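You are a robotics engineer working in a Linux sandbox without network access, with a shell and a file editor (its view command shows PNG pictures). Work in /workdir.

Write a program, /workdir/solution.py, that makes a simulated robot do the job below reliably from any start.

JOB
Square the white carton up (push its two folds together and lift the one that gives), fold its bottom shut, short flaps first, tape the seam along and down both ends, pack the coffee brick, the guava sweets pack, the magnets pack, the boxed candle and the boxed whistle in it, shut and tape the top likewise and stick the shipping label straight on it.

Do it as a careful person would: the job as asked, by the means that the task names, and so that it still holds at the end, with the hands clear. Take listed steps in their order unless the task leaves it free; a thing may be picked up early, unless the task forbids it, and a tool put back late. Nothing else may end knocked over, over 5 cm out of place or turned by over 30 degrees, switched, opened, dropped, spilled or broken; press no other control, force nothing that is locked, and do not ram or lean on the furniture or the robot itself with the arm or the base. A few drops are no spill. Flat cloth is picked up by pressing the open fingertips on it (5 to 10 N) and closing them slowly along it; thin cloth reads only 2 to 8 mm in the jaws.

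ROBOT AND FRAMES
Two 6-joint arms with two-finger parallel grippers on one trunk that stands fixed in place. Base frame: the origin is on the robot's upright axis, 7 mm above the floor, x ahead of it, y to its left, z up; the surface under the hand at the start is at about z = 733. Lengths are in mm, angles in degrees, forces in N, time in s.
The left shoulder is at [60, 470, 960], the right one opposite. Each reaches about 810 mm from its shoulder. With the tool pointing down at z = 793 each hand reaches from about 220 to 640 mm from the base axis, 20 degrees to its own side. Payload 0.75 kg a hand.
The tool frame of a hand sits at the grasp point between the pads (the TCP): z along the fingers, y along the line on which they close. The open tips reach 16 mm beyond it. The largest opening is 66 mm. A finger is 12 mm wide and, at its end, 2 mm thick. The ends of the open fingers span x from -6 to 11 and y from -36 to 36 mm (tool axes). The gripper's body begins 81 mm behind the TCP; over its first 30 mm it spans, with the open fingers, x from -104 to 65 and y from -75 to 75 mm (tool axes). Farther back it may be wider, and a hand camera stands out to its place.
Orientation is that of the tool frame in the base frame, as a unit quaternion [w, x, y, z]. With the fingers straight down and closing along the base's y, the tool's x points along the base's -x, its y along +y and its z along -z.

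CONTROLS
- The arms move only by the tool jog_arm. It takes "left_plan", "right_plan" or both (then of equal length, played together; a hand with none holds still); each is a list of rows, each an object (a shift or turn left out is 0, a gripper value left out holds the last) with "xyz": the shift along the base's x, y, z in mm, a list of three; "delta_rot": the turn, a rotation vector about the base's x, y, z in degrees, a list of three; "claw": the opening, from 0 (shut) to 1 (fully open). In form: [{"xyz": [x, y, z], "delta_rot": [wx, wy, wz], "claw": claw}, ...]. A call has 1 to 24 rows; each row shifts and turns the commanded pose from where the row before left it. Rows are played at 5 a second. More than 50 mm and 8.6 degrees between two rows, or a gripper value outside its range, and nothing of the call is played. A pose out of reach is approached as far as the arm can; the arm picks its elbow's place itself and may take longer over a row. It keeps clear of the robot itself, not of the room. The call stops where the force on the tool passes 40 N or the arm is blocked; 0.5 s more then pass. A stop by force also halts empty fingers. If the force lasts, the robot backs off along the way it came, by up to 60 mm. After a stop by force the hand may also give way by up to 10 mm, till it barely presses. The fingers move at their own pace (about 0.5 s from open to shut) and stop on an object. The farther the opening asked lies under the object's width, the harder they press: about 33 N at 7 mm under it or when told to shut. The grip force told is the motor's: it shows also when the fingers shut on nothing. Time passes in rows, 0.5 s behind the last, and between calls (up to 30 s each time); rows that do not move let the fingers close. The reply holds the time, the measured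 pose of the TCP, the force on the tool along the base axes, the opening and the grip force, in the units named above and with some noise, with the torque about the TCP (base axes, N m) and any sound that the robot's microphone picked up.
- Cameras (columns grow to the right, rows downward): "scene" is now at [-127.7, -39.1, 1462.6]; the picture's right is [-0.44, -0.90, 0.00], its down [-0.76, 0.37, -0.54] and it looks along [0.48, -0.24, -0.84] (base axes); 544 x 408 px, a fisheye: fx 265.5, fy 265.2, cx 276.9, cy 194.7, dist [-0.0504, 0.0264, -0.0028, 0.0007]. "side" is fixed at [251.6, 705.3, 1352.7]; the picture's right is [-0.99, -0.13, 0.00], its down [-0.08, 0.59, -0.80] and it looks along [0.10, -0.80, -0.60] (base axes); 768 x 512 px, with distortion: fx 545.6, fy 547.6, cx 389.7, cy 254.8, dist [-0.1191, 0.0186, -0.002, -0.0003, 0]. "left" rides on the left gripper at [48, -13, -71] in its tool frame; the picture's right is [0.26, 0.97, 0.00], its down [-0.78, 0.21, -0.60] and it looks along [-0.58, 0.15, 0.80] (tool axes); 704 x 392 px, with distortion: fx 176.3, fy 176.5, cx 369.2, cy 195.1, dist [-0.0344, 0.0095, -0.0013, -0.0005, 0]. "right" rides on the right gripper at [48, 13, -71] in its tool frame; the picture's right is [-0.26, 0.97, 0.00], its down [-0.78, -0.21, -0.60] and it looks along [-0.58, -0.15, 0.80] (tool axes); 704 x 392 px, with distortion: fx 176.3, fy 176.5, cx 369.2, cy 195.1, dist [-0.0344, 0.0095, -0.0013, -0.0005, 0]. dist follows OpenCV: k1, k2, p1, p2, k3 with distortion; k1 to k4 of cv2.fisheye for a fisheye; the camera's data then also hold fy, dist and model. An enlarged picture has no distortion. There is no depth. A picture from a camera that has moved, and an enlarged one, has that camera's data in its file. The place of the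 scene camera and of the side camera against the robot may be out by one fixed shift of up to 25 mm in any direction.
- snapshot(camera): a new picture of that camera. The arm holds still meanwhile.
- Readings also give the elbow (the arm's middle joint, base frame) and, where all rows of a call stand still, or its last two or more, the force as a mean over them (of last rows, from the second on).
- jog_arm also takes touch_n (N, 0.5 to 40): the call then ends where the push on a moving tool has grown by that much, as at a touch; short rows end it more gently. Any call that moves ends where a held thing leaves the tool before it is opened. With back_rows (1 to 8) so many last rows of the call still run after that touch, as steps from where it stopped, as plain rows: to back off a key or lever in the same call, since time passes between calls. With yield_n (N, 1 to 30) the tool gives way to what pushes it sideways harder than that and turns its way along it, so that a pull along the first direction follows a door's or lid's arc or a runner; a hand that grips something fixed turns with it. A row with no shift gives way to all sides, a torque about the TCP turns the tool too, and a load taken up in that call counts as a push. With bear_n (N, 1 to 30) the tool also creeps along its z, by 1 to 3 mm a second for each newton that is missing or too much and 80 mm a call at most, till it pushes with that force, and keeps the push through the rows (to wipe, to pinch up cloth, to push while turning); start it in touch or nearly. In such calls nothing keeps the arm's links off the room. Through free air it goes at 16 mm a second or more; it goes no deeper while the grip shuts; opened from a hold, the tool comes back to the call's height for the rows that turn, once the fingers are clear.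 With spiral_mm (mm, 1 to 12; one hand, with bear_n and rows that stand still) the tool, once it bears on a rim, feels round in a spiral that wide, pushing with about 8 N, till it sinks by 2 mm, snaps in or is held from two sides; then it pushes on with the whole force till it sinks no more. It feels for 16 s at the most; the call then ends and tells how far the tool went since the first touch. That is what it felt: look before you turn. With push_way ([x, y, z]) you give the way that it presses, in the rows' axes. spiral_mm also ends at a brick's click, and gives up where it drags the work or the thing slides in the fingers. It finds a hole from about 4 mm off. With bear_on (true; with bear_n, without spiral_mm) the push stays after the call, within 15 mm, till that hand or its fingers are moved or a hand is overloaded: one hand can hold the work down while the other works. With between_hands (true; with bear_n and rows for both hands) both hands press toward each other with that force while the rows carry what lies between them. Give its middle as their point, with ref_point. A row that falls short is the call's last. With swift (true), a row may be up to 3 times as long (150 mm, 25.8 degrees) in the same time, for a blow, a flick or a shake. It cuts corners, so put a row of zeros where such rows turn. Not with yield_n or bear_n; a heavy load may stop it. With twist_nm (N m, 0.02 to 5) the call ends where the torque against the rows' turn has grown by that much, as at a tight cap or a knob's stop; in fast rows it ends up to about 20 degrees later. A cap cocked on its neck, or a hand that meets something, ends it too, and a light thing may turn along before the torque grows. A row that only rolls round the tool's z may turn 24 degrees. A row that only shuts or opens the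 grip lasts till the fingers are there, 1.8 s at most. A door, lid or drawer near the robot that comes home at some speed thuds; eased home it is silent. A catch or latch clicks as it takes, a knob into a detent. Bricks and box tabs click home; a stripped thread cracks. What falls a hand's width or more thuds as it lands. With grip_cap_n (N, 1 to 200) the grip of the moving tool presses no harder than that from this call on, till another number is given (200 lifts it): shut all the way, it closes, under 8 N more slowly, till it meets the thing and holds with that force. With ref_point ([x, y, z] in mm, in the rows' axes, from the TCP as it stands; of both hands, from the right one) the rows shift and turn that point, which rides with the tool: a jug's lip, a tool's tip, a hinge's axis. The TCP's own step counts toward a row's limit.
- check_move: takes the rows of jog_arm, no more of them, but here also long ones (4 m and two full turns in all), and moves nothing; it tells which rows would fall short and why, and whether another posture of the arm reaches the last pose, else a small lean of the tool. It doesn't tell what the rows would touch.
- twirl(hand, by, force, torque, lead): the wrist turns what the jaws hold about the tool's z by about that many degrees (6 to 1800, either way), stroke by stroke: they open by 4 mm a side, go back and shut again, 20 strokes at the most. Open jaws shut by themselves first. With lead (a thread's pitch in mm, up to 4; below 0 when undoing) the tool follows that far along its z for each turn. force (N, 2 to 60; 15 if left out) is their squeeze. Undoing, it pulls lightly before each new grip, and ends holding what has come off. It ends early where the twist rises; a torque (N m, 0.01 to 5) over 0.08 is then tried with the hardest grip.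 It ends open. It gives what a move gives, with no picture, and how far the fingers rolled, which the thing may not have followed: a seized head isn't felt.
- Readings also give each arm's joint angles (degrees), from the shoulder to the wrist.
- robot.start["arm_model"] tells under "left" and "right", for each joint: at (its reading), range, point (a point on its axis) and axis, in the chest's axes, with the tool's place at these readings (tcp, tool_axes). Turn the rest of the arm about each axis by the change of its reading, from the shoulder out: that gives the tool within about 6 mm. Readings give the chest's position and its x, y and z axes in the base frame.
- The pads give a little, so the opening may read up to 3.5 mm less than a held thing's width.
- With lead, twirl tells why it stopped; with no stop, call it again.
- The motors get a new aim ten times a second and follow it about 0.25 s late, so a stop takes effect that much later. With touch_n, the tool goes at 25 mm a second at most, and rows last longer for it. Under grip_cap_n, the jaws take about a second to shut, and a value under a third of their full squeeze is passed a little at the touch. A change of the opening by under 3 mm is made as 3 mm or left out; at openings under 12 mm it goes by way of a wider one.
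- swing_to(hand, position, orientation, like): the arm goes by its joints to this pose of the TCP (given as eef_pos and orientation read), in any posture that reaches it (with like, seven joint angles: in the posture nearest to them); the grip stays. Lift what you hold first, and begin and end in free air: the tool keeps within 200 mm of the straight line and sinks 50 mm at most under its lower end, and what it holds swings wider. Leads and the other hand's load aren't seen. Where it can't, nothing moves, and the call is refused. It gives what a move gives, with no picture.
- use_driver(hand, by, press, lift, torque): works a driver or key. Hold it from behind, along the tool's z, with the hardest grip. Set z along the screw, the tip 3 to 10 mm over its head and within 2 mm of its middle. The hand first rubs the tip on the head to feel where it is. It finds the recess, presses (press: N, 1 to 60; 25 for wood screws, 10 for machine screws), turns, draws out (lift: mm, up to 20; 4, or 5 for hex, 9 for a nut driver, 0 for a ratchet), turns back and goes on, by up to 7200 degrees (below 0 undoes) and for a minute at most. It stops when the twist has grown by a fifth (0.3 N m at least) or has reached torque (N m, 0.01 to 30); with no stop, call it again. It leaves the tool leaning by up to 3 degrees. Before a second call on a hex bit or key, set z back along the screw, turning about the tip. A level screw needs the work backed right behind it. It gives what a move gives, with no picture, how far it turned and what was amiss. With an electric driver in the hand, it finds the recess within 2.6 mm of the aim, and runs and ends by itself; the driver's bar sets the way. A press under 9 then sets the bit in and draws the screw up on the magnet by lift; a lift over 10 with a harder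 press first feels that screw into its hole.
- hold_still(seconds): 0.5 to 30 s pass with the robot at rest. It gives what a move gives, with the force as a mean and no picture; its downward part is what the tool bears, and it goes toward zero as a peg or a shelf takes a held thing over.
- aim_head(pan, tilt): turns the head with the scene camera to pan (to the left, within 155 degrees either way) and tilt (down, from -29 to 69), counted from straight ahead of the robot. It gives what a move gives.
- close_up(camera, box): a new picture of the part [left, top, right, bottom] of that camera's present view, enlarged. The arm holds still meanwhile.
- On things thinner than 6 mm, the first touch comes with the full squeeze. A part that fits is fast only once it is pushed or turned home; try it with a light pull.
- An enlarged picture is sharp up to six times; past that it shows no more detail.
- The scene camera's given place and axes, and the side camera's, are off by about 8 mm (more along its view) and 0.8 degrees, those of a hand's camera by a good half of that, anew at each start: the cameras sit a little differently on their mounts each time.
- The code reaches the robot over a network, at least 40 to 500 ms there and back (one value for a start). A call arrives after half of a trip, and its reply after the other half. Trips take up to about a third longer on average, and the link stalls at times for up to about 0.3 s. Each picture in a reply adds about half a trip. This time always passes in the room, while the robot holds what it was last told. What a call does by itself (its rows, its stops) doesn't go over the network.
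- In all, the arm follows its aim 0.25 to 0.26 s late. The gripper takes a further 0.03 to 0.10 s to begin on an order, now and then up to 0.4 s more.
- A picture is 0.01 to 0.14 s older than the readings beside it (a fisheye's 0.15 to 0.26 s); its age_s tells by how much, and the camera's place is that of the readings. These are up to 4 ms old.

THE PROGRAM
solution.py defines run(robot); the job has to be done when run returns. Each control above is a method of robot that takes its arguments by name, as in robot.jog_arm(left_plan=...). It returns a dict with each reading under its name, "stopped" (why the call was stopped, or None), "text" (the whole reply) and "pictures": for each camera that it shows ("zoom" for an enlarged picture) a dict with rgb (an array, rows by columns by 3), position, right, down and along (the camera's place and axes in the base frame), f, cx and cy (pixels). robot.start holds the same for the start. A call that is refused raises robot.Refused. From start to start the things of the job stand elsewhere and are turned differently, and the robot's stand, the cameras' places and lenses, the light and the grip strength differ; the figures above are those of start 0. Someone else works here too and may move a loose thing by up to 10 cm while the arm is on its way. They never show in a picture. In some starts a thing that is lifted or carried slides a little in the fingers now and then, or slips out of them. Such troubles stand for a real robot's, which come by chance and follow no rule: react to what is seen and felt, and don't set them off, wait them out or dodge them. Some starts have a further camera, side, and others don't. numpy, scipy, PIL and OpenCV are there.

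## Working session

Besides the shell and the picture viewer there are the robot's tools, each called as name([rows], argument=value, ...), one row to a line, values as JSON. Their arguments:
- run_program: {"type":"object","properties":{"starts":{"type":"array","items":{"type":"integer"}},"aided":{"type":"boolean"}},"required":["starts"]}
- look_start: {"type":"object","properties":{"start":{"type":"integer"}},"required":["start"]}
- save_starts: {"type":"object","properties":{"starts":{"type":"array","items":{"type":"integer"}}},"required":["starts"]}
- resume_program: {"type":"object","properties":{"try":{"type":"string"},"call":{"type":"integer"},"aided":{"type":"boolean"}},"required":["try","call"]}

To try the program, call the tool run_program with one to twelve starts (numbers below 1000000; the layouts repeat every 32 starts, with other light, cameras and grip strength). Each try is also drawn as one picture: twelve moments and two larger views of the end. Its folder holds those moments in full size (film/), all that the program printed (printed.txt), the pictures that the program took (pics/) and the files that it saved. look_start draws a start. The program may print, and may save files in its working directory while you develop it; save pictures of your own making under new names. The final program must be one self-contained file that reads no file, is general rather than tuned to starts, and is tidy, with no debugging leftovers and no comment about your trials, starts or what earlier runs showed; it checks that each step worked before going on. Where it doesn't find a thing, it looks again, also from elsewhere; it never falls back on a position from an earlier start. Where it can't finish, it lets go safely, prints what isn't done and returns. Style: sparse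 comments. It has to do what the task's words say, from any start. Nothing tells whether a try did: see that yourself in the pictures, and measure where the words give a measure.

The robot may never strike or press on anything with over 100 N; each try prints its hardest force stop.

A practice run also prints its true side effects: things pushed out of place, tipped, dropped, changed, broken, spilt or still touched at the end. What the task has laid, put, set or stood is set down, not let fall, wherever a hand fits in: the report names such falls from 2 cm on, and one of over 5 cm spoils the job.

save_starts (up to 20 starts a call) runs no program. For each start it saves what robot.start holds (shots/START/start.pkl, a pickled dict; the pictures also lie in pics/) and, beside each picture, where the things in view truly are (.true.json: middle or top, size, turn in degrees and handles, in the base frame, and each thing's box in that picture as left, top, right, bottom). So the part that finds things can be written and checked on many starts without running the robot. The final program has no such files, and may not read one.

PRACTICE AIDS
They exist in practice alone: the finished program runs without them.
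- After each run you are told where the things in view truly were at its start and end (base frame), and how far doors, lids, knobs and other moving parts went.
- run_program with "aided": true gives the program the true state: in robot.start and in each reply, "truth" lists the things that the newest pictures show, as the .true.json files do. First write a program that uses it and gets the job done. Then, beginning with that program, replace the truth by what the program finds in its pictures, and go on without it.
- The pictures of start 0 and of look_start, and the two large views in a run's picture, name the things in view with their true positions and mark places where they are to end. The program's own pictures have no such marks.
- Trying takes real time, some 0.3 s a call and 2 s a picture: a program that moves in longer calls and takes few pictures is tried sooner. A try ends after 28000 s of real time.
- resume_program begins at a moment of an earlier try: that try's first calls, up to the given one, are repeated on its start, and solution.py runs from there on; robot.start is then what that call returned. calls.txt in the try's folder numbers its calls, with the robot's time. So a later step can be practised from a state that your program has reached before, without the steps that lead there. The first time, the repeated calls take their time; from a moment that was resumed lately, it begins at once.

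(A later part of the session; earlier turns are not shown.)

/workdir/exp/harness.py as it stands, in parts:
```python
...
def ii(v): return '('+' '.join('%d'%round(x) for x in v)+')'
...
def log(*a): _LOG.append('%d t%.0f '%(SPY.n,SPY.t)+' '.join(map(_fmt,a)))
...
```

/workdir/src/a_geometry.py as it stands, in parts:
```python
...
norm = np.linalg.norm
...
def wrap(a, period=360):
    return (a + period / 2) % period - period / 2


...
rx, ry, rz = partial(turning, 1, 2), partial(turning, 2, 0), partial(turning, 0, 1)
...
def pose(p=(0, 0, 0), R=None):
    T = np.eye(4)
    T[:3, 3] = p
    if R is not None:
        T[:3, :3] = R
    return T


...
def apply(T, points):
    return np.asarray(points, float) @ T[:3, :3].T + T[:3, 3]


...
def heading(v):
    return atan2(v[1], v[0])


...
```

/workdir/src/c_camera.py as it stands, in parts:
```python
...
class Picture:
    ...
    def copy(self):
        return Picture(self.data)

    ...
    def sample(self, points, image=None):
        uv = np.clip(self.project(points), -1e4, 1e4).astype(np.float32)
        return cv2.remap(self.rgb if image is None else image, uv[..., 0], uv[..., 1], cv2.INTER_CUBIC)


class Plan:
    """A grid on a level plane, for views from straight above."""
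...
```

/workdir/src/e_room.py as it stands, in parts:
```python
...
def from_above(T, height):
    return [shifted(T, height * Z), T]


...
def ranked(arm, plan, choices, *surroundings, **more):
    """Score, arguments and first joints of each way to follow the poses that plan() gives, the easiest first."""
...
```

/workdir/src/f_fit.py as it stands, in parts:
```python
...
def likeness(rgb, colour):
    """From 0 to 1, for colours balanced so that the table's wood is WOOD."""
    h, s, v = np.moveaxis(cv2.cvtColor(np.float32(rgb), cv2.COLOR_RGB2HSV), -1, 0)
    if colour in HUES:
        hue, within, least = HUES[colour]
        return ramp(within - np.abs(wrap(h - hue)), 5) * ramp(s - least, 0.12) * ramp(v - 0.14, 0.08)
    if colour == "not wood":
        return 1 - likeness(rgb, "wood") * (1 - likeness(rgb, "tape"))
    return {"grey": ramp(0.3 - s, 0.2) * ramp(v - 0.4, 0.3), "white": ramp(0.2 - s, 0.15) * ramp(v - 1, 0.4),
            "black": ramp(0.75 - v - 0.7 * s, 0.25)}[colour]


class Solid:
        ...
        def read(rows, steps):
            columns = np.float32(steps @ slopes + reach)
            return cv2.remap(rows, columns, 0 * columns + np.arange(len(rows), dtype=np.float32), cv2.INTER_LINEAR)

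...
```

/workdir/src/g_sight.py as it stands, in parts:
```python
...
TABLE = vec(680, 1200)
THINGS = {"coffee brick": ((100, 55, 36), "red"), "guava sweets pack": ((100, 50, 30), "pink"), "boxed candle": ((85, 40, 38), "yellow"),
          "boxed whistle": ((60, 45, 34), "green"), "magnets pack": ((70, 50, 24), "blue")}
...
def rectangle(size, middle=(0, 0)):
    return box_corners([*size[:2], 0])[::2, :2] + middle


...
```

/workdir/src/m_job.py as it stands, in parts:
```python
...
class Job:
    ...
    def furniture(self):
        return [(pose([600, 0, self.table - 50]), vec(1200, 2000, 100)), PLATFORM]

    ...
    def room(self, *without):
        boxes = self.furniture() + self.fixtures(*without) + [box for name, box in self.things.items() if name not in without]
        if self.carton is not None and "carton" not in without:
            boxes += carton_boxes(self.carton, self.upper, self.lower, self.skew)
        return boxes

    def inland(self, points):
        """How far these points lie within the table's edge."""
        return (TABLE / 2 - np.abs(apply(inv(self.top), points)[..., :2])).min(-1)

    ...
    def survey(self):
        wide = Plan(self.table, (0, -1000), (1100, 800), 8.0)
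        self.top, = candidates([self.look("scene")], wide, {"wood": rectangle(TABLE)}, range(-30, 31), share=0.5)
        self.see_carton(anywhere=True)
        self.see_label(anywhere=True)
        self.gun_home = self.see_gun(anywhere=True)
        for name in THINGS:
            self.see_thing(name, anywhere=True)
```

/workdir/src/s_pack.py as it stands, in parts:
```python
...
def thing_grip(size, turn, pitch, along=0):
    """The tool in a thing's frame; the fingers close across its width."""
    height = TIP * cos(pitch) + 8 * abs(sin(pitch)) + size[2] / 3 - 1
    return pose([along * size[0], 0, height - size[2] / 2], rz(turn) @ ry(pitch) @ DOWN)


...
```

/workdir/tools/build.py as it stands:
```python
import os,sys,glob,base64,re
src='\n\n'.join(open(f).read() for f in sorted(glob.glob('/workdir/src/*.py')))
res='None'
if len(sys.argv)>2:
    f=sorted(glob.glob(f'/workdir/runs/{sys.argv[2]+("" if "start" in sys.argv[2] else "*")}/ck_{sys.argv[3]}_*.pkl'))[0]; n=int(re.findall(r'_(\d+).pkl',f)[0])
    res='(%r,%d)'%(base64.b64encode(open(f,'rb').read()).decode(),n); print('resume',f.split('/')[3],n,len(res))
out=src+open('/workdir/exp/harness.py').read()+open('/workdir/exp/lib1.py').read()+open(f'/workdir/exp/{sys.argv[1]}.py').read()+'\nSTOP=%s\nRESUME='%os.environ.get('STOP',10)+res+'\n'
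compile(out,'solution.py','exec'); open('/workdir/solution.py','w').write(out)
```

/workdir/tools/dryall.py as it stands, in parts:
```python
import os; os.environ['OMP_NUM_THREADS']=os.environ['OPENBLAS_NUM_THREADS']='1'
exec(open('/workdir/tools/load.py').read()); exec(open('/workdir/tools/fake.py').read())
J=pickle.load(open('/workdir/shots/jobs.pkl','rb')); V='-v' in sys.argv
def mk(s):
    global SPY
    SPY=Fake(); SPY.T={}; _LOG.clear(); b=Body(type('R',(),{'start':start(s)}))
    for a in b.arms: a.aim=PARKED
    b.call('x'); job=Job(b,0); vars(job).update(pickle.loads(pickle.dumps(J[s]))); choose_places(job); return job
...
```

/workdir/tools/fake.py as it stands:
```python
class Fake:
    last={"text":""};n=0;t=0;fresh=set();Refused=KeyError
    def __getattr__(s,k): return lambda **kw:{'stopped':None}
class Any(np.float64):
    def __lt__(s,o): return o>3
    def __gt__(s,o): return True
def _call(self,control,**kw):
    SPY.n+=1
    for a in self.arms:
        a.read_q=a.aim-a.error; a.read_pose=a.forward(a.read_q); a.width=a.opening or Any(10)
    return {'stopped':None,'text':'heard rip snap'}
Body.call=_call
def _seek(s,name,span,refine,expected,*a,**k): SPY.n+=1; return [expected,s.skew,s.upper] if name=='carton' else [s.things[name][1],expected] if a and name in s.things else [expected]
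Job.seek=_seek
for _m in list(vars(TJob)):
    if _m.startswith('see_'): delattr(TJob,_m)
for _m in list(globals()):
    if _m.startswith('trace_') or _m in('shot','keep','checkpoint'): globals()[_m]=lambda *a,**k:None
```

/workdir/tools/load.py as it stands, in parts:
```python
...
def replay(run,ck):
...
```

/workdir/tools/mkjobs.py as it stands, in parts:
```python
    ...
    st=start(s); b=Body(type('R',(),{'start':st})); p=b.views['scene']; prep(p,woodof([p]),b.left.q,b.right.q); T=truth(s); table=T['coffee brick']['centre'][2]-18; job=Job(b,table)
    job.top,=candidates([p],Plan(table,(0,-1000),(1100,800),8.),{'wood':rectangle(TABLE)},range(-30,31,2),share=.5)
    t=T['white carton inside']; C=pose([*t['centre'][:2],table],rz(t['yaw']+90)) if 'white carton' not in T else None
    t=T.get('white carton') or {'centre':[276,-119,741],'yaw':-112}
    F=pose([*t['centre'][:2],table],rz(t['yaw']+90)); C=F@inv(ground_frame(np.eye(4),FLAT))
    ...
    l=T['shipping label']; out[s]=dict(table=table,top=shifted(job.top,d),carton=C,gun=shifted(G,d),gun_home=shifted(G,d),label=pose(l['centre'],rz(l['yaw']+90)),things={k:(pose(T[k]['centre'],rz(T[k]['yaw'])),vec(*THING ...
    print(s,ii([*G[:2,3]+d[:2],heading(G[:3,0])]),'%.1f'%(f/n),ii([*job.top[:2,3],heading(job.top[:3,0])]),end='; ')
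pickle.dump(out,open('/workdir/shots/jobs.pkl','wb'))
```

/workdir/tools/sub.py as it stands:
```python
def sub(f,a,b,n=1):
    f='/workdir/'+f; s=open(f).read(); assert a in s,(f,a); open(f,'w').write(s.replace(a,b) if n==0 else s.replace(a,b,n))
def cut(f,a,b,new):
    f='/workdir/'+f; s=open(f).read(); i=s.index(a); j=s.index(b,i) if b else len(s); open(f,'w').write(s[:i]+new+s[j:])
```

```bash
cd /workdir && python3 - <<'E'
exec(open('/workdir/tools/sub.py').read())
sub('src/f_fit.py','''    if colour == "not wood":''','''    if colour == "table":
        return np.maximum(likeness(rgb, "wood"), likeness(rgb, "grey") / 2)
    if colour == "not wood":''')
sub('src/m_job.py','{"wood": rectangle(TABLE)}','{"table": rectangle(TABLE)}')
sub('tools/mkjobs.py',"{'wood':","{'table':")
cut('tools/mkjobs.py',"    t=T['white carton inside']","    t=T.get(","")
sub('tools/mkjobs.py',"out={}","out={}; ims=[]")
sub('tools/mkjobs.py',"pickle.dump(","    pl=Plan(table,(0,-1000),(1100,800),9.); v=p.sample(pl.points)[...,::-1].copy(); v[np.abs(job.inland(pl.points))<5]=255; ims.append(v[::-1,::-1].copy())\nsheet(ims,8); pickle.dump(")
sub('tools/mkjobs.py',",ii([*job.top[:2,3],heading(job.top[:3,0])])","")
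E
python3 tools/mkjobs.py; echo; time python3 tools/dryall.py 0 1 2 3 4 22
```

```text
0 (345 -512 -19) 1.0; 1 (480 -390 11) 1.0; 2 (313 -576 1) 1.0; 3 (423 -326 8) 1.0; 4 (469 -298 12) 1.0; 5 (522 -406 19) 1.0; 6 (413 -509 -13) 1.0; 7 (346 -432 -9) 1.0; 8 (390 -521 -10) 1.0; 9 (579 -521 21) 0.8; 10 (500 -342 2) 1.0; 11 (430 -485 9) 1.0; 12 (298 -621 15) 1.0; 13 (326 -378 5) 1.0; 14 (562 -521 20) 0.8; 15 (520 -461 19) 1.0; 16 (459 -573 1) 1.0; 17 (377 -456 6) 1.0; 18 (570 -450 -1) 1.0; 19 (439 -348 19) 1.0; 20 (490 -351 -2) 1.0; 21 (421 -400 1) 1.0; 22 (536 -444 10) 0.9; 23 (346 -455 0) 1.0; 24 (425 -493 29) 1.0; 25 (500 -416 -10) 1.0; 26 (481 -349 40) 1.0; 27 (393 -428 -10) 0.9; 28 (368 -588 -6) 1.0; 29 (519 -337 38) 1.0; 30 (488 -527 1) 1.0; 31 (493 -517 9) 1.0; 
0: 431c room+4
1: 201c room+1 FAIL pack: Failed('no hand can take the boxed candle to the carton') fill:23>pack:158 ['boxed candle', 'boxed whistle']
2: 447c room+5 tape1-22 tape2-22
3: 408c room+2
4: 378c
22: 228c room+2 FAIL pack: Failed('no hand can take the boxed whistle to the carton') fill:23>pack:158 ['boxed whistle']
real	0m35.889s
user	1m4.543s
sys	0m0.513s
```

View /workdir/view/m.png

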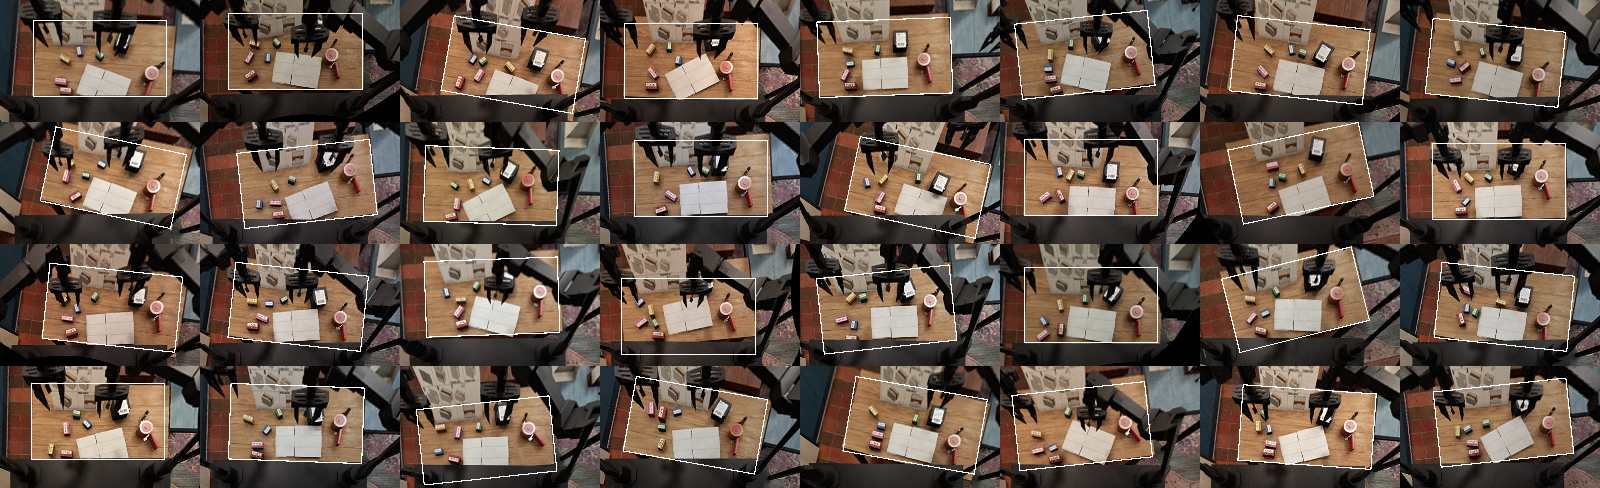

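```bash
cd /workdir; python3 tools/build.py full; (python3 tools/dryall.py > /tmp/dry.txt 2>&1 &)
```

```text
(no output)
```

run_program(starts=[4,3,0], aided=true)

```text
start 4: the program ran to its end; ended at 122 s after 69 calls; force stops 1, the hardest at 50 N; side effects: none; picture: runs/085_start4/film.png
truly, at the start (base frame, mm): white carton middle [412.0, 122.0, 751.0], turned -87.0 degrees; coffee brick middle [292.0, 342.0, 767.0], turned -87.0 degrees; white carton inside top [368.0, 120.0, 837.0], turned -87.0 degrees; guava sweets pack middle [397.0, 394.0, 764.0], turned 153.0 degrees; magnets pack middle [502.0, 347.0, 761.0], turned 97.0 degrees; boxed candle middle [602.0, 362.0, 768.0], turned 78.0 degrees; boxed whistle middle [617.0, 106.0, 766.0], turned 170.0 degrees; shipping label middle [637.0, -93.0, 824.0], turned -87.0 degrees; white carton left wall middle [411.0, 157.0, 757.0], turned to 2.0 degrees (shut 90.0, open 0.0); white carton left top flap middle [501.0, 161.0, 757.0], turned to 0.0 degrees (shut 90.0, open 0.0); white carton left bottom flap middle [321.0, 153.0, 757.0], turned to 0.0 degrees (shut 90.0, open 0.0); white carton front top flap middle [506.0, 126.0, 751.0], turned to 0.0 degrees (shut 90.0, open 0.0); white carton front bottom flap middle [319.0, 118.0, 751.0], turned to 0.0 degrees (shut 90.0, open 0.0); red tape gun middle [471.0, -307.0, 778.0], turned 13.0 degrees; leaflet middle [807.0, 215.0, 881.0], turned -87.0 degrees
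truly, at the end (base frame, mm): coffee brick middle [292.0, 342.0, 767.0], turned -87.0 degrees; white carton inside top [359.0, 116.0, 837.0], turned -90.0 degrees; guava sweets pack middle [397.0, 394.0, 764.0], turned 153.0 degrees; magnets pack middle [502.0, 347.0, 761.0], turned 97.0 degrees; boxed candle middle [602.0, 362.0, 768.0], turned 78.0 degrees; boxed whistle middle [617.0, 106.0, 766.0], turned 170.0 degrees; shipping label middle [637.0, -93.0, 824.0], turned -87.0 degrees; white carton right wall middle [402.0, -89.0, 754.0], turned to 2.0 degrees (shut 90.0, open 0.0); white carton left wall middle [404.0, 151.0, 757.0], turned to 2.0 degrees (shut 90.0, open 0.0); white carton back wall middle [402.0, -54.0, 760.0], turned to 178.0 degrees (shut 90.0, open 0.0); white carton right top flap middle [492.0, -89.0, 754.0], turned to -0.0 degrees (shut 90.0, open 0.0); white carton right bottom flap middle [312.0, -88.0, 754.0], turned to -0.0 degrees (shut 90.0, open 0.0); white carton left top flap middle [493.0, 151.0, 757.0], turned to 0.0 degrees (shut 90.0, open 0.0); white carton left bottom flap middle [314.0, 152.0, 757.0], turned to 0.0 degrees (shut 90.0, open 0.0); white carton back top flap middle [496.0, -54.0, 760.0], turned to 0.0 degrees (shut 90.0, open 0.0); white carton back bottom flap middle [308.0, -53.0, 760.0], turned to 0.0 degrees (shut 90.0, open 0.0)
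truly, parts that move: white carton left wall turns from 90 (shut) to 0 (open) degrees: 2 at the start, 2 to 2 on the way, 2 at the end; white carton left top flap turns from 90 (shut) to 0 (open) degrees: 0 at the start, 0 to 0 on the way, 0 at the end; white carton left bottom flap turns from 90 (shut) to 0 (open) degrees: 0 at the start, 0 to 0 on the way, 0 at the end; white carton front top flap turns from 90 (shut) to 0 (open) degrees: 0 at the start, 0 to 0 on the way, 0 at the end; white carton front bottom flap turns from 90 (shut) to 0 (open) degrees: 0 at the start, 0 to 0 on the way, 0 at the end; white carton right wall turns from 90 (shut) to 0 (open) degrees: 2 at the start, 2 to 2 on the way, 2 at the end; white carton right bottom flap turns from 90 (shut) to 0 (open) degrees: -0 at the start, -0 to -0 on the way, -0 at the end; white carton back wall turns from 90 (shut) to 0 (open) degrees: 178 at the start, 178 to 178 on the way, 178 at the end
<run_path>.Failed: a move was stopped: stopped in row 3 (left hand): the force on the tool passed its limit at 50 N (the readings are from after the stop); the commanded pose is now the measured one

start 3: the program ran to its end; ended at 96 s after 54 calls; force stops 0; side effects: none; picture: runs/085_start3/film.png
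truly, at the start (base frame, mm): white carton middle [364.0, 42.0, 751.0], turned -63.0 degrees; coffee brick middle [315.0, 312.0, 768.0], turned -90.0 degrees; white carton inside top [324.0, 22.0, 838.0], turned -63.0 degrees; guava sweets pack middle [433.0, 300.0, 765.0], turned 37.0 degrees; magnets pack middle [547.0, 84.0, 762.0], turned -13.0 degrees; boxed candle middle [627.0, 319.0, 769.0], turned -36.0 degrees; boxed whistle middle [657.0, 166.0, 767.0], turned 179.0 degrees; shipping label middle [671.0, -209.0, 825.0], turned -81.0 degrees; white carton back bottom flap middle [356.0, -152.0, 761.0], turned to 0.0 degrees (shut 90.0, open 0.0); white carton front bottom flap middle [280.0, 0.0, 751.0], turned to 0.0 degrees (shut 90.0, open 0.0); white carton left bottom flap middle [268.0, 33.0, 758.0], turned to 0.0 degrees (shut 90.0, open 0.0); white carton right bottom flap middle [376.0, -182.0, 754.0], turned to -0.0 degrees (shut 90.0, open 0.0); white carton back wall middle [440.0, -110.0, 761.0], turned to 178.0 degrees (shut 90.0, open 0.0); white carton left top flap middle [428.0, 114.0, 758.0], turned to 0.0 degrees (shut 90.0, open 0.0); white carton left wall middle [348.0, 73.0, 758.0], turned to 2.0 degrees (shut 90.0, open 0.0); white carton right wall middle [456.0, -141.0, 754.0], turned to 2.0 degrees (shut 90.0, open 0.0)
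truly, at the end (base frame, mm): coffee brick middle [315.0, 312.0, 768.0], turned -90.0 degrees; white carton inside top [324.0, 22.0, 838.0], turned -63.0 degrees; guava sweets pack middle [433.0, 300.0, 765.0], turned 37.0 degrees; magnets pack middle [549.0, 83.0, 762.0], turned -12.0 degrees; boxed candle middle [627.0, 319.0, 769.0], turned -36.0 degrees; boxed whistle middle [657.0, 166.0, 767.0], turned 179.0 degrees; shipping label middle [671.0, -209.0, 825.0], turned -81.0 degrees; white carton front top flap middle [447.0, 84.0, 751.0], turned to 0.0 degrees (shut 90.0, open 0.0); white carton left top flap middle [428.0, 114.0, 758.0], turned to 0.0 degrees (shut 90.0, open 0.0); white carton back top flap middle [524.0, -67.0, 761.0], turned to 0.0 degrees (shut 90.0, open 0.0); white carton right top flap middle [536.0, -101.0, 754.0], turned to -0.0 degrees (shut 90.0, open 0.0); white carton left wall middle [348.0, 73.0, 758.0], turned to 2.0 degrees (shut 90.0, open 0.0); white carton back wall middle [440.0, -110.0, 761.0], turned to 178.0 degrees (shut 90.0, open 0.0); white carton right wall middle [456.0, -141.0, 754.0], turned to 2.0 degrees (shut 90.0, open 0.0); leaflet middle [814.0, 100.0, 882.0], turned -91.0 degrees; white carton front bottom flap middle [280.0, 0.0, 751.0], turned to 0.0 degrees (shut 90.0, open 0.0)
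truly, parts that move: white carton back bottom flap turns from 90 (shut) to 0 (open) degrees: 0 at the start, 0 to 0 on the way, 0 at the end; white carton front bottom flap turns from 90 (shut) to 0 (open) degrees: 0 at the start, 0 to 0 on the way, 0 at the end; white carton left bottom flap turns from 90 (shut) to 0 (open) degrees: 0 at the start, 0 to 0 on the way, 0 at the end; white carton right bottom flap turns from 90 (shut) to 0 (open) degrees: -0 at the start, -0 to -0 on the way, -0 at the end; white carton back wall turns from 90 (shut) to 0 (open) degrees: 178 at the start, 178 to 178 on the way, 178 at the end; white carton left top flap turns from 90 (shut) to 0 (open) degrees: 0 at the start, 0 to 0 on the way, 0 at the end; white carton left wall turns from 90 (shut) to 0 (open) degrees: 2 at the start, 2 to 2 on the way, 2 at the end; white carton right wall turns from 90 (shut) to 0 (open) degrees: 2 at the start, 2 to 2 on the way, 2 at the end
<run_path>.Failed: a move was stopped: stopped in row 6 (left hand): the held thing left the tool; the commanded pose is now the measured one

start 0: the program ran to its end; ended at 223 s after 132 calls; force stops 1, the hardest at 48 N; side effects: none; picture: runs/085_start0/film.png
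truly, at the start (base frame, mm): white carton middle [329.0, -43.0, 735.0], turned -111.0 degrees; coffee brick middle [250.0, 196.0, 751.0], turned -95.0 degrees; white carton inside top [288.0, -27.0, 822.0], turned -111.0 degrees; guava sweets pack middle [334.0, 241.0, 748.0], turned -98.0 degrees; magnets pack middle [594.0, 80.0, 745.0], turned 8.0 degrees; boxed candle middle [519.0, 202.0, 752.0], turned 58.0 degrees; boxed whistle middle [550.0, -88.0, 750.0], turned -132.0 degrees; shipping label middle [621.0, -266.0, 808.0], turned -109.0 degrees; white carton back wall middle [269.0, -201.0, 745.0], turned to 178.0 degrees (shut 90.0, open 0.0); white carton back bottom flap middle [181.0, -168.0, 745.0], turned to 0.0 degrees (shut 90.0, open 0.0); white carton left bottom flap middle [258.0, 22.0, 742.0], turned to 0.0 degrees (shut 90.0, open 0.0); white carton front bottom flap middle [242.0, -9.0, 735.0], turned to 0.0 degrees (shut 90.0, open 0.0); white carton left wall middle [342.0, -10.0, 742.0], turned to 2.0 degrees (shut 90.0, open 0.0); white carton back top flap middle [356.0, -235.0, 745.0], turned to 0.0 degrees (shut 90.0, open 0.0); white carton front top flap middle [417.0, -76.0, 735.0], turned to 0.0 degrees (shut 90.0, open 0.0); white carton left top flap middle [426.0, -42.0, 742.0], turned to 0.0 degrees (shut 90.0, open 0.0)
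truly, at the end (base frame, mm): white carton middle [371.0, -35.0, 735.0], turned -104.0 degrees; coffee brick middle [422.0, 398.0, 751.0], turned -11.0 degrees; white carton inside top [328.0, -24.0, 822.0], turned -104.0 degrees; guava sweets pack middle [334.0, 241.0, 748.0], turned -98.0 degrees; magnets pack middle [444.0, 277.0, 745.0], turned -26.0 degrees; boxed candle middle [519.0, 202.0, 752.0], turned 58.0 degrees; boxed whistle middle [323.0, 419.0, 750.0], turned 170.0 degrees; shipping label middle [621.0, -266.0, 808.0], turned -109.0 degrees; white carton right wall middle [321.0, -234.0, 738.0], turned to 2.0 degrees (shut 90.0, open 0.0); white carton left wall middle [380.0, -1.0, 742.0], turned to 2.0 degrees (shut 90.0, open 0.0); white carton back wall middle [330.0, -200.0, 745.0], turned to 178.0 degrees (shut 90.0, open 0.0); white carton right top flap middle [408.0, -255.0, 738.0], turned to -0.0 degrees (shut 90.0, open 0.0); white carton right bottom flap middle [234.0, -212.0, 738.0], turned to -0.0 degrees (shut 90.0, open 0.0); white carton left top flap middle [467.0, -23.0, 742.0], turned to 0.0 degrees (shut 90.0, open 0.0); white carton left bottom flap middle [292.0, 21.0, 741.0], turned to 0.3 degrees (shut 90.0, open 0.0); white carton back top flap middle [421.0, -222.0, 745.0], turned to 0.0 degrees (shut 90.0, open 0.0)
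truly, parts that move: white carton back wall turns from 90 (shut) to 0 (open) degrees: 178 at the start, 178 to 178 on the way, 178 at the end; white carton back bottom flap turns from 90 (shut) to 0 (open) degrees: 0 at the start, 0 to 0 on the way, 0 at the end; white carton left bottom flap turns from 90 (shut) to 0 (open) degrees: 0 at the start, 0 to 0.3 on the way, 0.3 at the end; white carton front bottom flap turns from 90 (shut) to 0 (open) degrees: 0 at the start, 0 to 0 on the way, 0 at the end; white carton left wall turns from 90 (shut) to 0 (open) degrees: 2 at the start, 2 to 2 on the way, 2 at the end; white carton back top flap turns from 90 (shut) to 0 (open) degrees: 0 at the start, 0 to 0 on the way, 0 at the end; white carton front top flap turns from 90 (shut) to 0 (open) degrees: 0 at the start, 0 to 0 on the way, 0 at the end; white carton left top flap turns from 90 (shut) to 0 (open) degrees: 0 at the start, 0 to 0 on the way, 0 at the end
<run_path>.Failed: a move was stopped: stopped in row 6 (right hand): the force on the tool passed its limit at 48 N (the readings are from after the stop); the commanded pose is now the measured one
```

```bash
cd /workdir && cat > tools/l.sh <<'E'
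#!/bin/bash
# l.sh runglob [tail] [grep]
for d in /workdir/runs/$1*; do echo "== $(basename $d)"; grep -E "${3:-.}" $d/log.txt | grep -v "END real" | sed -E 's/^([0-9]+) t[0-9]+/\1/; s/np.float64//g; s/^ line ([0-9]+), in ([a-z_<>]+)\|[^|]*\|/ in \2 /; s/<run_path>.//; s/ +/ /g' | tail -${2:-12} | cut -c1-${W:-170}; done
E
chmod +x tools/l.sh; tools/l.sh 085 32; cat /tmp/dry.txt | sed 's/Failed(.no hand can take the//; s/to the carton.*158//' | cut -c1-170
```

```text
== 085_start0
60 plan aside boxed whi left (0, 0, 0) 9 (273 -4) (330 420)
65 see_thing 52/56 boxed whi (2 -0 -0; 1.0) (45 34)
68 picked boxed whistle 44.70 [-0.2 0.8 -2.7 0.2 -0.1 0.3]
74 see_held 48/56 boxed whi (4 -2 -3; 0.5) slid (-4 -1 1 1 -5 1)
78 boxed whistle in K (516 -11 176) want (515 -11 172) yaw -78.68 tilt 0 e (1 -3 2 0 0 0) 53.40 carton (-1 2 0)
80 see_thing 58/60 boxed whi (2 -3 -0; -0.5) (45 34)
80 plan aside coffee br left (180, 0, 0) 8 (256 197) (430 400)
83 see_thing 63/75 coffee br (1 -1 -0; 0.4) (55 36)
90 picked coffee brick 54.80 [ 2. -3.4 7.1 -0.9 -0.8 -0.1]
94 see_held 69/72 coffee br (1 -1 -2; 0.5) slid (-2 1 10 -1 2 0)
98 coffee brick in K (532 -12 76) want (533 -12 72) yaw -79.68 tilt 0 e (1 -1 2 0 0 0) 62.60 carton (-1 3 0)
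100 see_thing 74/78 coffee br (1 -2 -1; 0.2) (55 36)
100 plan aside magnets p left (0, -45, 0) 7 (598 82) (450 280)
103 see_thing 40/40 magnets p (0 -1 -0; -0.8) (50 24)
106 picked magnets pack 49.00 [ 1.8 0.6 -0.1 -0.2 -0.4 0.2]
112 see_held 43/52 magnets p (1 -1 -2; -0.5) slid (0 -1 0 1 -2 -1)
116 magnets pack in K (427 -6 12) want (428 -6 10) yaw 85.32 tilt 0 e (-1 1 0 0 0 0) 58.00 carton (-1 2 0)
118 see_thing 46/48 magnets p (0 -1 -0; 0.7) (50 24)
118 plan left []
119 CHECKPOINT room real 205
119 plan slide right (0, 0, -10) 13.91
123 see_carton 53/67 at (306 -123 69) err (2 -3 -2 0) skew 88 (0 0 0 0) W2 B[0 - 0 0] T[0 0? 0 0]
127 see_carton 81/100 at (358 -118 76) err (2 -3 -3 0) skew 88 (0 0 0 0) W2 B[0 - 0 0] T[0 0? 0 0]
129 see_carton 86/103 at (359 -119 76) err (3 -3 -3 0) skew 88 (0 0 0 0) W2 B[0 - 0 0] T[0 0? 0 0]
131 TEXT ['stopped in row 6 (right hand): the force on the tool passed its limit at 48 N (the readings are from after the stop); the commanded pose is now the measured on
131 
 in main 
 in open_carton 
 in square_up 
 in lines 
 in play 
 in check Failed: a move was stopped: stopped in row 6 (right hand): the force on the tool passed its limit a
== 085_start3
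32 calib 749.03 [280, 263, 213, 195, 258, 241, 221, 123, 165, 83, 321, 303] [0.3 0.3 0.4 0.3 0.3 0.4 0.4 0.4 0.3 0.7 0.3 0.4 0.8 0.7] [ 7.8 6.3 -10.8 -0.5 -0.3 -0.3] [ 0.
37 see_carton 117/130 at (396 -33 116) err (-6 1 -1 0) skew 88 (0 0 0 0) W2? B[0? 0? 0? 0?] T[0? 0? 0? 0?]
38 see_label 68/68 (-6 -3 -1; 0.3)
39 see_gun 143/159 (-7 -1 -1; 1.1)
40 see_thing 51/51 coffee br (-5 -0 -1; -0.7) (55 36)
41 see_thing 51/51 guava swe (-5 -1 -1; -1.2) (50 30)
42 see_thing 48/48 boxed can (-5 -2 -1; 0.0) (40 38)
43 see_thing 36/36 boxed whi (-6 -2 -1; 0.6) (45 34)
44 see_thing 36/38 magnets p (-7 -2 -1; 0.4) (50 24)
44 gauge [-6.1 0.3 -1.1] -0.20 worst 0.68
44 plan {'squaring': (393, 0, 74), 'work': (315, -140, 108.0), 'packing': (345, 21.0, 97)}
45 CHECKPOINT survey real 87
45 plan aside magnets p left (0, 15, 0) 11 (540 82) (330 440)
49 see_thing 56/60 magnets p (-1 0 0; 0.6) (50 24)
52 picked magnets pack 49.00 [-1.7 1.2 -3.5 0.4 0.2 0.2]
53 TEXT ['stopped in row 6 (left hand): the held thing left the tool; the commanded pose is now the measured one']
53 
 in main 
 in make_room 
 in <genexpr> 
 in move_aside 
 in pick 
 in line 
 in play 
 in check Failed: a move was stopped: stopped in row 6 (left hand): the held thing left the tool; the command
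== 085_start4
31 calib 748.85 [227, 258, 170, 148, 237, 257, 142, 162, 125, 169, 252, 289] [0.3 0.5 0.3 0.6 0.4 0.5 0.5 0.4 0.4 0.6 0.4 0.3 1.1 1.1] [-9.9 4.7 11.6 0.2 0.1 0. ] [ 0.2 0
36 see_carton 103/115 at (419 34 92) err (2 -3 0 0) skew 88 (0 0 0 0) W2? B[0? 0? 0? 0?] T[0? 0? 0? -]
37 see_label 68/68 (1 -1 0; -0.5)
38 see_gun 146/164 (1 0 -1; 0.3)
39 see_thing 43/51 coffee br (2 -0 -0; -1.0) (55 36)
40 see_thing 51/51 guava swe (2 -1 -0; -0.3) (50 30)
41 see_thing 48/48 boxed can (2 -2 -0; -0.4) (40 38)
42 see_thing 35/36 boxed whi (1 -1 -0; 1.0) (45 34)
43 see_thing 38/39 magnets p (2 -1 -0; 0.1) (50 24)
43 gauge [ 1.2 0.2 -0.3] -0.12 worst 1.22
43 plan {'squaring': (404, 20, 86), 'work': (335, -110, 112.28571428571429), 'packing': (345, 21.0, 97)}
44 CHECKPOINT survey real 89
44 plan left []
45 CHECKPOINT room real 90
45 plan slide left (0, 225, -10) 13.75
47 see_carton 86/101 at (419 33 92) err (1 -4 0 0) skew 88 (0 0 0 0) W2 B[0? 0? 0 0] T[0? 0 0 0]
51 see_carton 85/99 at (412 29 91) err (2 -4 -1 0) skew 88 (0 0 0 0) W2 B[0? 0 0 0] T[0? 0? 0 0]
51 plan slide left (0, 225, -10) 14.96
53 see_carton 88/101 at (413 29 91) err (2 -3 -1 0) skew 88 (0 0 0 0) W2 B[0? 0? 0 0] T[0? 0 0 0]
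57 see_carton 86/99 at (410 28 90) err (2 -4 -2 0) skew 88 (0 0 0 0) W2 B[0? 0 0 0] T[0? 0? 0 0]
57 plan slide left (0, 225, -10) 14.97
59 see_carton 87/100 at (409 28 90) err (2 -3 -2 0) skew 88 (0 0 0 0) W2 B[0? 0? 0 0] T[0? 0 0 0]
63 see_carton 87/100 at (407 28 89) err (3 -3 -2 0) skew 88 (0 0 0 0) W2 B[0? 0 0 0] T[0? 0? 0 0]
65 see_carton 104/113 at (407 28 89) err (3 -3 -3 0) skew 88 (0 0 0 0) W2 B[0 0 0? 0?] T[0 0 0? 0?]
68 TEXT ['stopped in row 3 (left hand): the force on the tool passed its limit at 50 N (the readings are from after the stop); the commanded pose is now the measured one'
68 
 in main 
 in open_carton 
 in square_up 
 in line 
 in play 
 in check Failed: a move was stopped: stopped in row 3 (left hand): the force on the tool passed its limit at
0: 431c room+4
1: 201c room+1 FAIL pack:  boxed candle  ['boxed candle', 'boxed whistle']
2: 447c room+5 tape1-22 tape2-22
3: 408c room+2
4: 378c
5: 259c room+1 FAIL fold2: Failed('the left arm does not reach') shut_flaps:11>fold_flaps:43>crease_short_flaps:34
6: 215c room+2 FAIL pack:  boxed candle  ['boxed candle', 'magnets pack']
7: 241c room+3 stand-4 FAIL pack:  boxed whistle  ['boxed whistle']
8: 239c room+4 room 15s FAIL pack:  boxed candle  ['boxed candle', 'boxed whistle']
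9: 431c room+5
10: 246c room+2 FAIL pack:  magnets pack  ['magnets pack']
11: 451c room+5 room 15s
12: 187c room+2 tape1-36 FAIL pack:  coffee brick  ['coffee brick', 'boxed candle']
13: 229c room+2 tape1-6 FAIL pack:  boxed whistle  ['boxed whistle']
14: 200c room+2 FAIL pack:  guava sweets pack  ['guava sweets pack', 'boxed whistle']
15: 420c room+3
16: 246c room+3 FAIL pack:  boxed whistle  ['boxed whistle']
17: 392c room+2 FAIL label: Failed('the left arm does not reach') stick_label:75
18: 421c room+3
19: 372c stand-2
20: 154c FAIL pack:  coffee brick  ['coffee brick']
21: 399c room+1
22: 228c room+2 FAIL pack:  boxed whistle  ['boxed whistle']
23: 182c room+1 FAIL pack:  guava sweets pack  ['guava sweets pack']
24: 259c room+4 FAIL pack:  boxed whistle  ['boxed whistle']
25: 217c room+1 FAIL pack:  boxed whistle  ['boxed whistle']
26: 390c room+1
27: 242c room+2 FAIL pack:  magnets pack  ['magnets pack']
28: 216c room+2 FAIL pack:  boxed candle  ['boxed candle', 'boxed whistle', 'magnets pack']
29: 380c
30: 244c room+3 FAIL pack:  boxed whistle  ['boxed whistle']
31: 410c room+3
```

```bash
cd /workdir && cat > tools/tr.py <<'E'
# tr.py run from to : readings per call
exec(open('/workdir/tools/load.py').read())
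r,a,z=sys.argv[1],int(sys.argv[2]),int(sys.argv[3]); ck=sys.argv[4] if len(sys.argv)>4 else r
for n,k,b,kw in replay(r,ck+'*/ck_*'):
    if a<=n<=z: print(n,k[:4],*['%s %d tip%s F%s w%.0f'%(x.name[0],len(kw.get(x.name+'_plan',[])),apply(x.pose,[3,0,16]).round(1),ii(x.force),x.width) for x in b.arms if x.name+'_plan' in kw or k!='jog_arm'])
E
python3 tools/tr.py 085_start4 48 68; python3 tools/tr.py 085_start0 128 131; grep calib runs/085_start0/log.txt | cut -c1-30; sed -n 12,57p old/exp1/lib1.py | cut -c1-250 | head -24; python3 tools/dryall.py 22 20 -v | grep -v easiest
```

```text
48 jog_ l 7 tip[418.7  32.8 764.2] F(-1 0 8) w66
49 jog_ l 7 tip[417.9  30.6 764.2] F(3 8 17) w65
50 jog_ l 4 tip[401.3  21.9 797.9] F(1 0 -4) w66
52 jog_ l 3 tip[412.1  29.7 803.4] F(7 -8 -2) w66
54 jog_ l 7 tip[414.3  28.5 767.5] F(0 -1 3) w66
55 jog_ l 6 tip[412.1  28.7 763.5] F(2 5 13) w65
56 jog_ l 4 tip[404.9  18.1 806.3] F(1 -2 -3) w66
58 jog_ l 3 tip[410.1  29.  805. ] F(6 -6 -2) w66
60 jog_ l 7 tip[412.6  28.5 767.7] F(1 -1 4) w66
61 jog_ l 6 tip[411.4  28.3 763.9] F(1 8 15) w65
62 jog_ l 4 tip[403.7  20.4 805.5] F(1 -1 -4) w66
64 jog_ l 20 tip[408.6 248.7 806.9] F(6 -2 -4) w0 r 20 tip[ 405.2 -181.2  823. ] F(1 0 2) w66
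66 jog_ l 7 tip[411.  249.4 761.7] F(1 0 3) w0 r 7 tip[ 404.9 -162.6  771.7] F(-6 -4 2) w66
67 jog_ l 6 tip[409.  250.6 751.5] F(-17 15 28) w0 r 6 tip[ 405.3 -160.7  763. ] F(-12 -14 22) w66
68 jog_ r 7 tip[ 405.4 -159.5  763.4] F(-1 0 0) w66
128 jog_ l 22 tip[411.1  97.1 792.7] F(-3 3 3) w15 r 22 tip[ 308.1 -321.5  814. ] F(5 2 -2) w66
130 jog_ l 7 tip[410.7  94.7 745.4] F(-5 4 3) w0 r 7 tip[ 313.5 -302.2  759. ] F(-3 -1 3) w66
131 jog_ l 6 tip[411.6  93.6 736.9] F(-3 3 7) w0 r 6 tip[ 314.  -301.5  748.3] F(-3 -3 11) w66
31 t65 calib 736.78 [250, 239,
def square(b,table):
    L,R=b.arms
    c=SPY.T['white carton']; F=pose([*c['centre'][:2],table],rz(c['yaw']+90)); mid=apply(F,[0,0,80])
    lp=lambda y,z,t=26: tipat(F,1,[0,y,z],t,x=-1.5)
    def rp(y,z): return F@fingertip([0,y,z],rx(22)@DOWN,-33)
    tips=lambda: (apply(inv(F)@L.pose,[-1.5,0,16]),apply(inv(F)@R.pose,[3.3,-33,16]))
    def rep(t): l,r=tips(); log(t,angles().split(' T')[0],ii(l),ii(r),'d %.0f'%norm(l-r),ii(L.force@F[:3,:3]),ii(R.force@F[:3,:3]))
    def first(a): return rp(-120-174*cos(a),3.5+174*sin(a))
    def arc(a,out=0): return rp(-124-out-174*cos(a)+np.interp(a,[2,70,90],[22,7,0]),max(4,174*sin(a)-18))
    fly(b,troom(table),(L,[lp(132,60),lp(130,0)],0),(R,[rp(-312,60),first(2),first(70),arc(30),arc(60),arc(95)],66))
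    both(b,lp(132,16),rp(-303,14),10)
    both(b,lp(132,-1),rp(-303,-4),4,learn=False)
    l,r=tips(); F[2,3]+=r[2]-.7; zl=l[2]-r[2]+.7; table=F[2,3]
    b.line(R,rp(-303,8.5),step=3); b.settle(R,within=1,tries=3); rep('up')
    F=F@pose([0,tips()[1][1]+294,0])
    def force(a,f,k): return F[:3,:3]@vec(0,cos(a*k),-sin(a*k))*f
    def go(path,a0,a1,n,f,k=.415,pin=True):
        A=np.linspace(a0,a1,n); S=[stroke(R,[path(t) for t in A],push=[pushing(force(t,f,k),(3,-33,16)) for t in A])]
        if pin: S.append(stroke(L,[lp(120,zl,np.interp(t,[45,75],[26,35])) for t in A],push=[pushing(force(t,f,k)*[-1,-1,0]-4*Z) for t in A]))
        b.play(*S); rep('a%d f%d'%(a1,f))
    b.line(L,lp(116,zl),step=4,push=pushing(force(0,-5,0)-3*Z)); rep('pushed')
    go(first,1.6,1.6,2,17); go(first,1.6,14,6,17); go(first,14,35,6,10)
    if SPY.fresh and float(angles()[1:3])<20: raise Failed('flat')
    go(first,35,72,8,6)
22: 228c room+2 FAIL pack: Failed('no hand can take the boxed whistle to the carton') fill:23>pack:158 ['boxed whistle']
{'squaring': (404, -140, 86), 'work': (365, -140, 108.0), 'packing': (335, 15.0, 97)}
1 t0 plan aside magnets p left (180, 0, 0) 14 (436 171) (290 360)
14 t0 plan aside coffee br left (0, 0, 0) 14 (273 204) (430 400)
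27 t0 plan left ['boxed whistle']
27 t0 plan slide right (0, 315, -10) 13.91
182 t0 plan coffee br l (0, 20) 5
199 t0 plan guava swe l (180, 20) 1
214 t0 plan boxed can l (180, 10) 6
20: 154c FAIL pack: Failed('no hand can take the coffee brick to the carton') fill:23>pack:158 ['coffee brick']
{'squaring': (366, -20, 78), 'work': (325, -110, 112.28571428571429), 'packing': (335, 15.0, 97)}
1 t0 plan left ['coffee brick']
1 t0 plan slide right (0, 315, -10) 13.82
```

```bash
cd /workdir && cat > /tmp/p.py <<'E'
__name__='x'
exec(open('/workdir/tools/dryall.py').read())
def tg(size,turn,pitch,along,yaw,lean):
    T=thing_grip(size,0,pitch,along); return pose(T[:3,3],rz(turn+yaw)@rx(lean)@T[:3,:3])
for s,names in {1:'candle whistle',6:'candle magnets',7:'whistle',8:'candle whistle',10:'magnets',12:'coffee candle',13:'whistle',14:'guava whistle',16:'whistle',20:'coffee',22:'whistle',23:'guava',24:'whistle',25:'whistle',27:'magnets',28:'candle whistle magnets',30:'whistle'}.items():
    job=mk(s)
    for n in THINGS:
        if not any(k in n for k in names.split()): continue
        P,size=job.things[n]; o=[]
        for a in job.body.arms:
            v=P[:3,3]-a.shoulder
            if norm(v[:2])>770: continue
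            o.append('%s d%.0f a%.0f'%(a.name[0],norm(v[:2]),wrap(heading(P[:3,0])-heading(v),180)))
            for yaws,leans in(([0],[0]),([0],[-10,10]),([-12,12],[0]),([-12,12],[-10,10]),([-25,25],[-10,10]),([-25,25],[-20,20])):
                r=ranked(a,lambda *c:from_above(P@tg(size,*c),80),[(0,180),range(-75,76,15),(0,-.2,.2),yaws,leans],job.room(n)[1:],66,touching=job.furniture()[:1])
                o.append('%.0f/%d'%(r[0][0],r[0][1][1]) if r else '-')
        print(s,n[:9],ii(P[:2,3]),*o)
E
python3 /tmp/p.py
```

```text
1 boxed can (633 269) l d607 a-88 - 11/0 6/-30 12/-15 14/-30 14/-15
1 boxed whi (641 83) l d698 a76 - - - - - -
6 boxed can (577 147) l d610 a80 - 11/15 8/-30 13/-15 14/-15 14/-15
6 magnets p (595 -43) l d741 a54 - - - - - - r d685 a-29 -4/45 -3/-45 1/30 5/-45 8/-30 9/-45
7 boxed whi (601 32) l d696 a55 - - - 7/-45 10/-45 9/-30 r d738 a-27 - - - -13/-60 -19/-60 -12/-60
8 boxed can (672 167) l d683 a55 - - - 6/30 9/-30 10/-30
8 boxed whi (554 35) l d658 a-65 - - - 9/-30 12/-45 13/-30 r d706 a28 -8/-60 8/-45 8/-45 7/-45 8/-45 7/-45
10 magnets p (571 12) l d686 a-81 - - - - - 7/-30 r d702 a14 -11/-45 7/-30 -7/-45 7/-30 9/-45 4/-30
12 coffee br (266 66) l d453 a-40 14/-15 14/15 14/-15 14/-15 14/45 14/45 r d574 a8 14/-15 14/-30 14/-15 14/-15 14/-15 14/-15
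12 boxed can (518 39) l d629 a-1 14/-30 14/-30 14/-30 14/-30 14/-30 14/-15 r d685 a88 - - - - - -
13 boxed whi (566 63) l d649 a-70 - - - 9/-30 11/-30 14/-30 r d735 a25 - - - - - -
14 guava swe (642 125) l d677 a-46 - 9/-45 9/-45 11/-45 11/-30 12/-30
14 boxed whi (548 39) l d651 a-58 - 9/-30 9/45 11/-30 13/45 13/-30 r d705 a35 - 7/-45 7/-45 8/-45 8/-45 4/-45
16 boxed whi (611 -53) l d760 a6 - - - - - - r d691 a-75 - - - - - 7/-30
20 coffee br (221 313) l d225 a-49 -10/30 1/-15 -9/15 6/30 13/-45 14/-15
22 boxed whi (613 75) l d680 a68 - - - - 8/-45 10/-45
23 guava swe (661 194) l d661 a89 - - - - - 9/-30
24 boxed whi (595 105) l d648 a-67 - 7/-30 - 10/-30 12/45 14/-30
25 boxed whi (623 103) l d672 a60 - - - 8/-45 11/-45 12/-30
27 magnets p (625 72) l d691 a-39 - -10/-45 1/-45 7/-30 8/-30 8/-30
28 boxed can (653 119) l d689 a70 - - - - 7/-45 9/-45
28 boxed whi (597 -248) r d581 a-43 14/-15 14/-15 14/-15 14/-15 14/-15 14/0
28 magnets p (539 53) l d635 a-61 -5/45 8/15 9/30 8/30 9/45 6/-15 r d709 a30 - 6/-45 2/45 0/-60 6/-45 7/-45
30 boxed whi (653 212) l d647 a64 - 6/-45 5/30 10/-30 12/-30 14/-30
```

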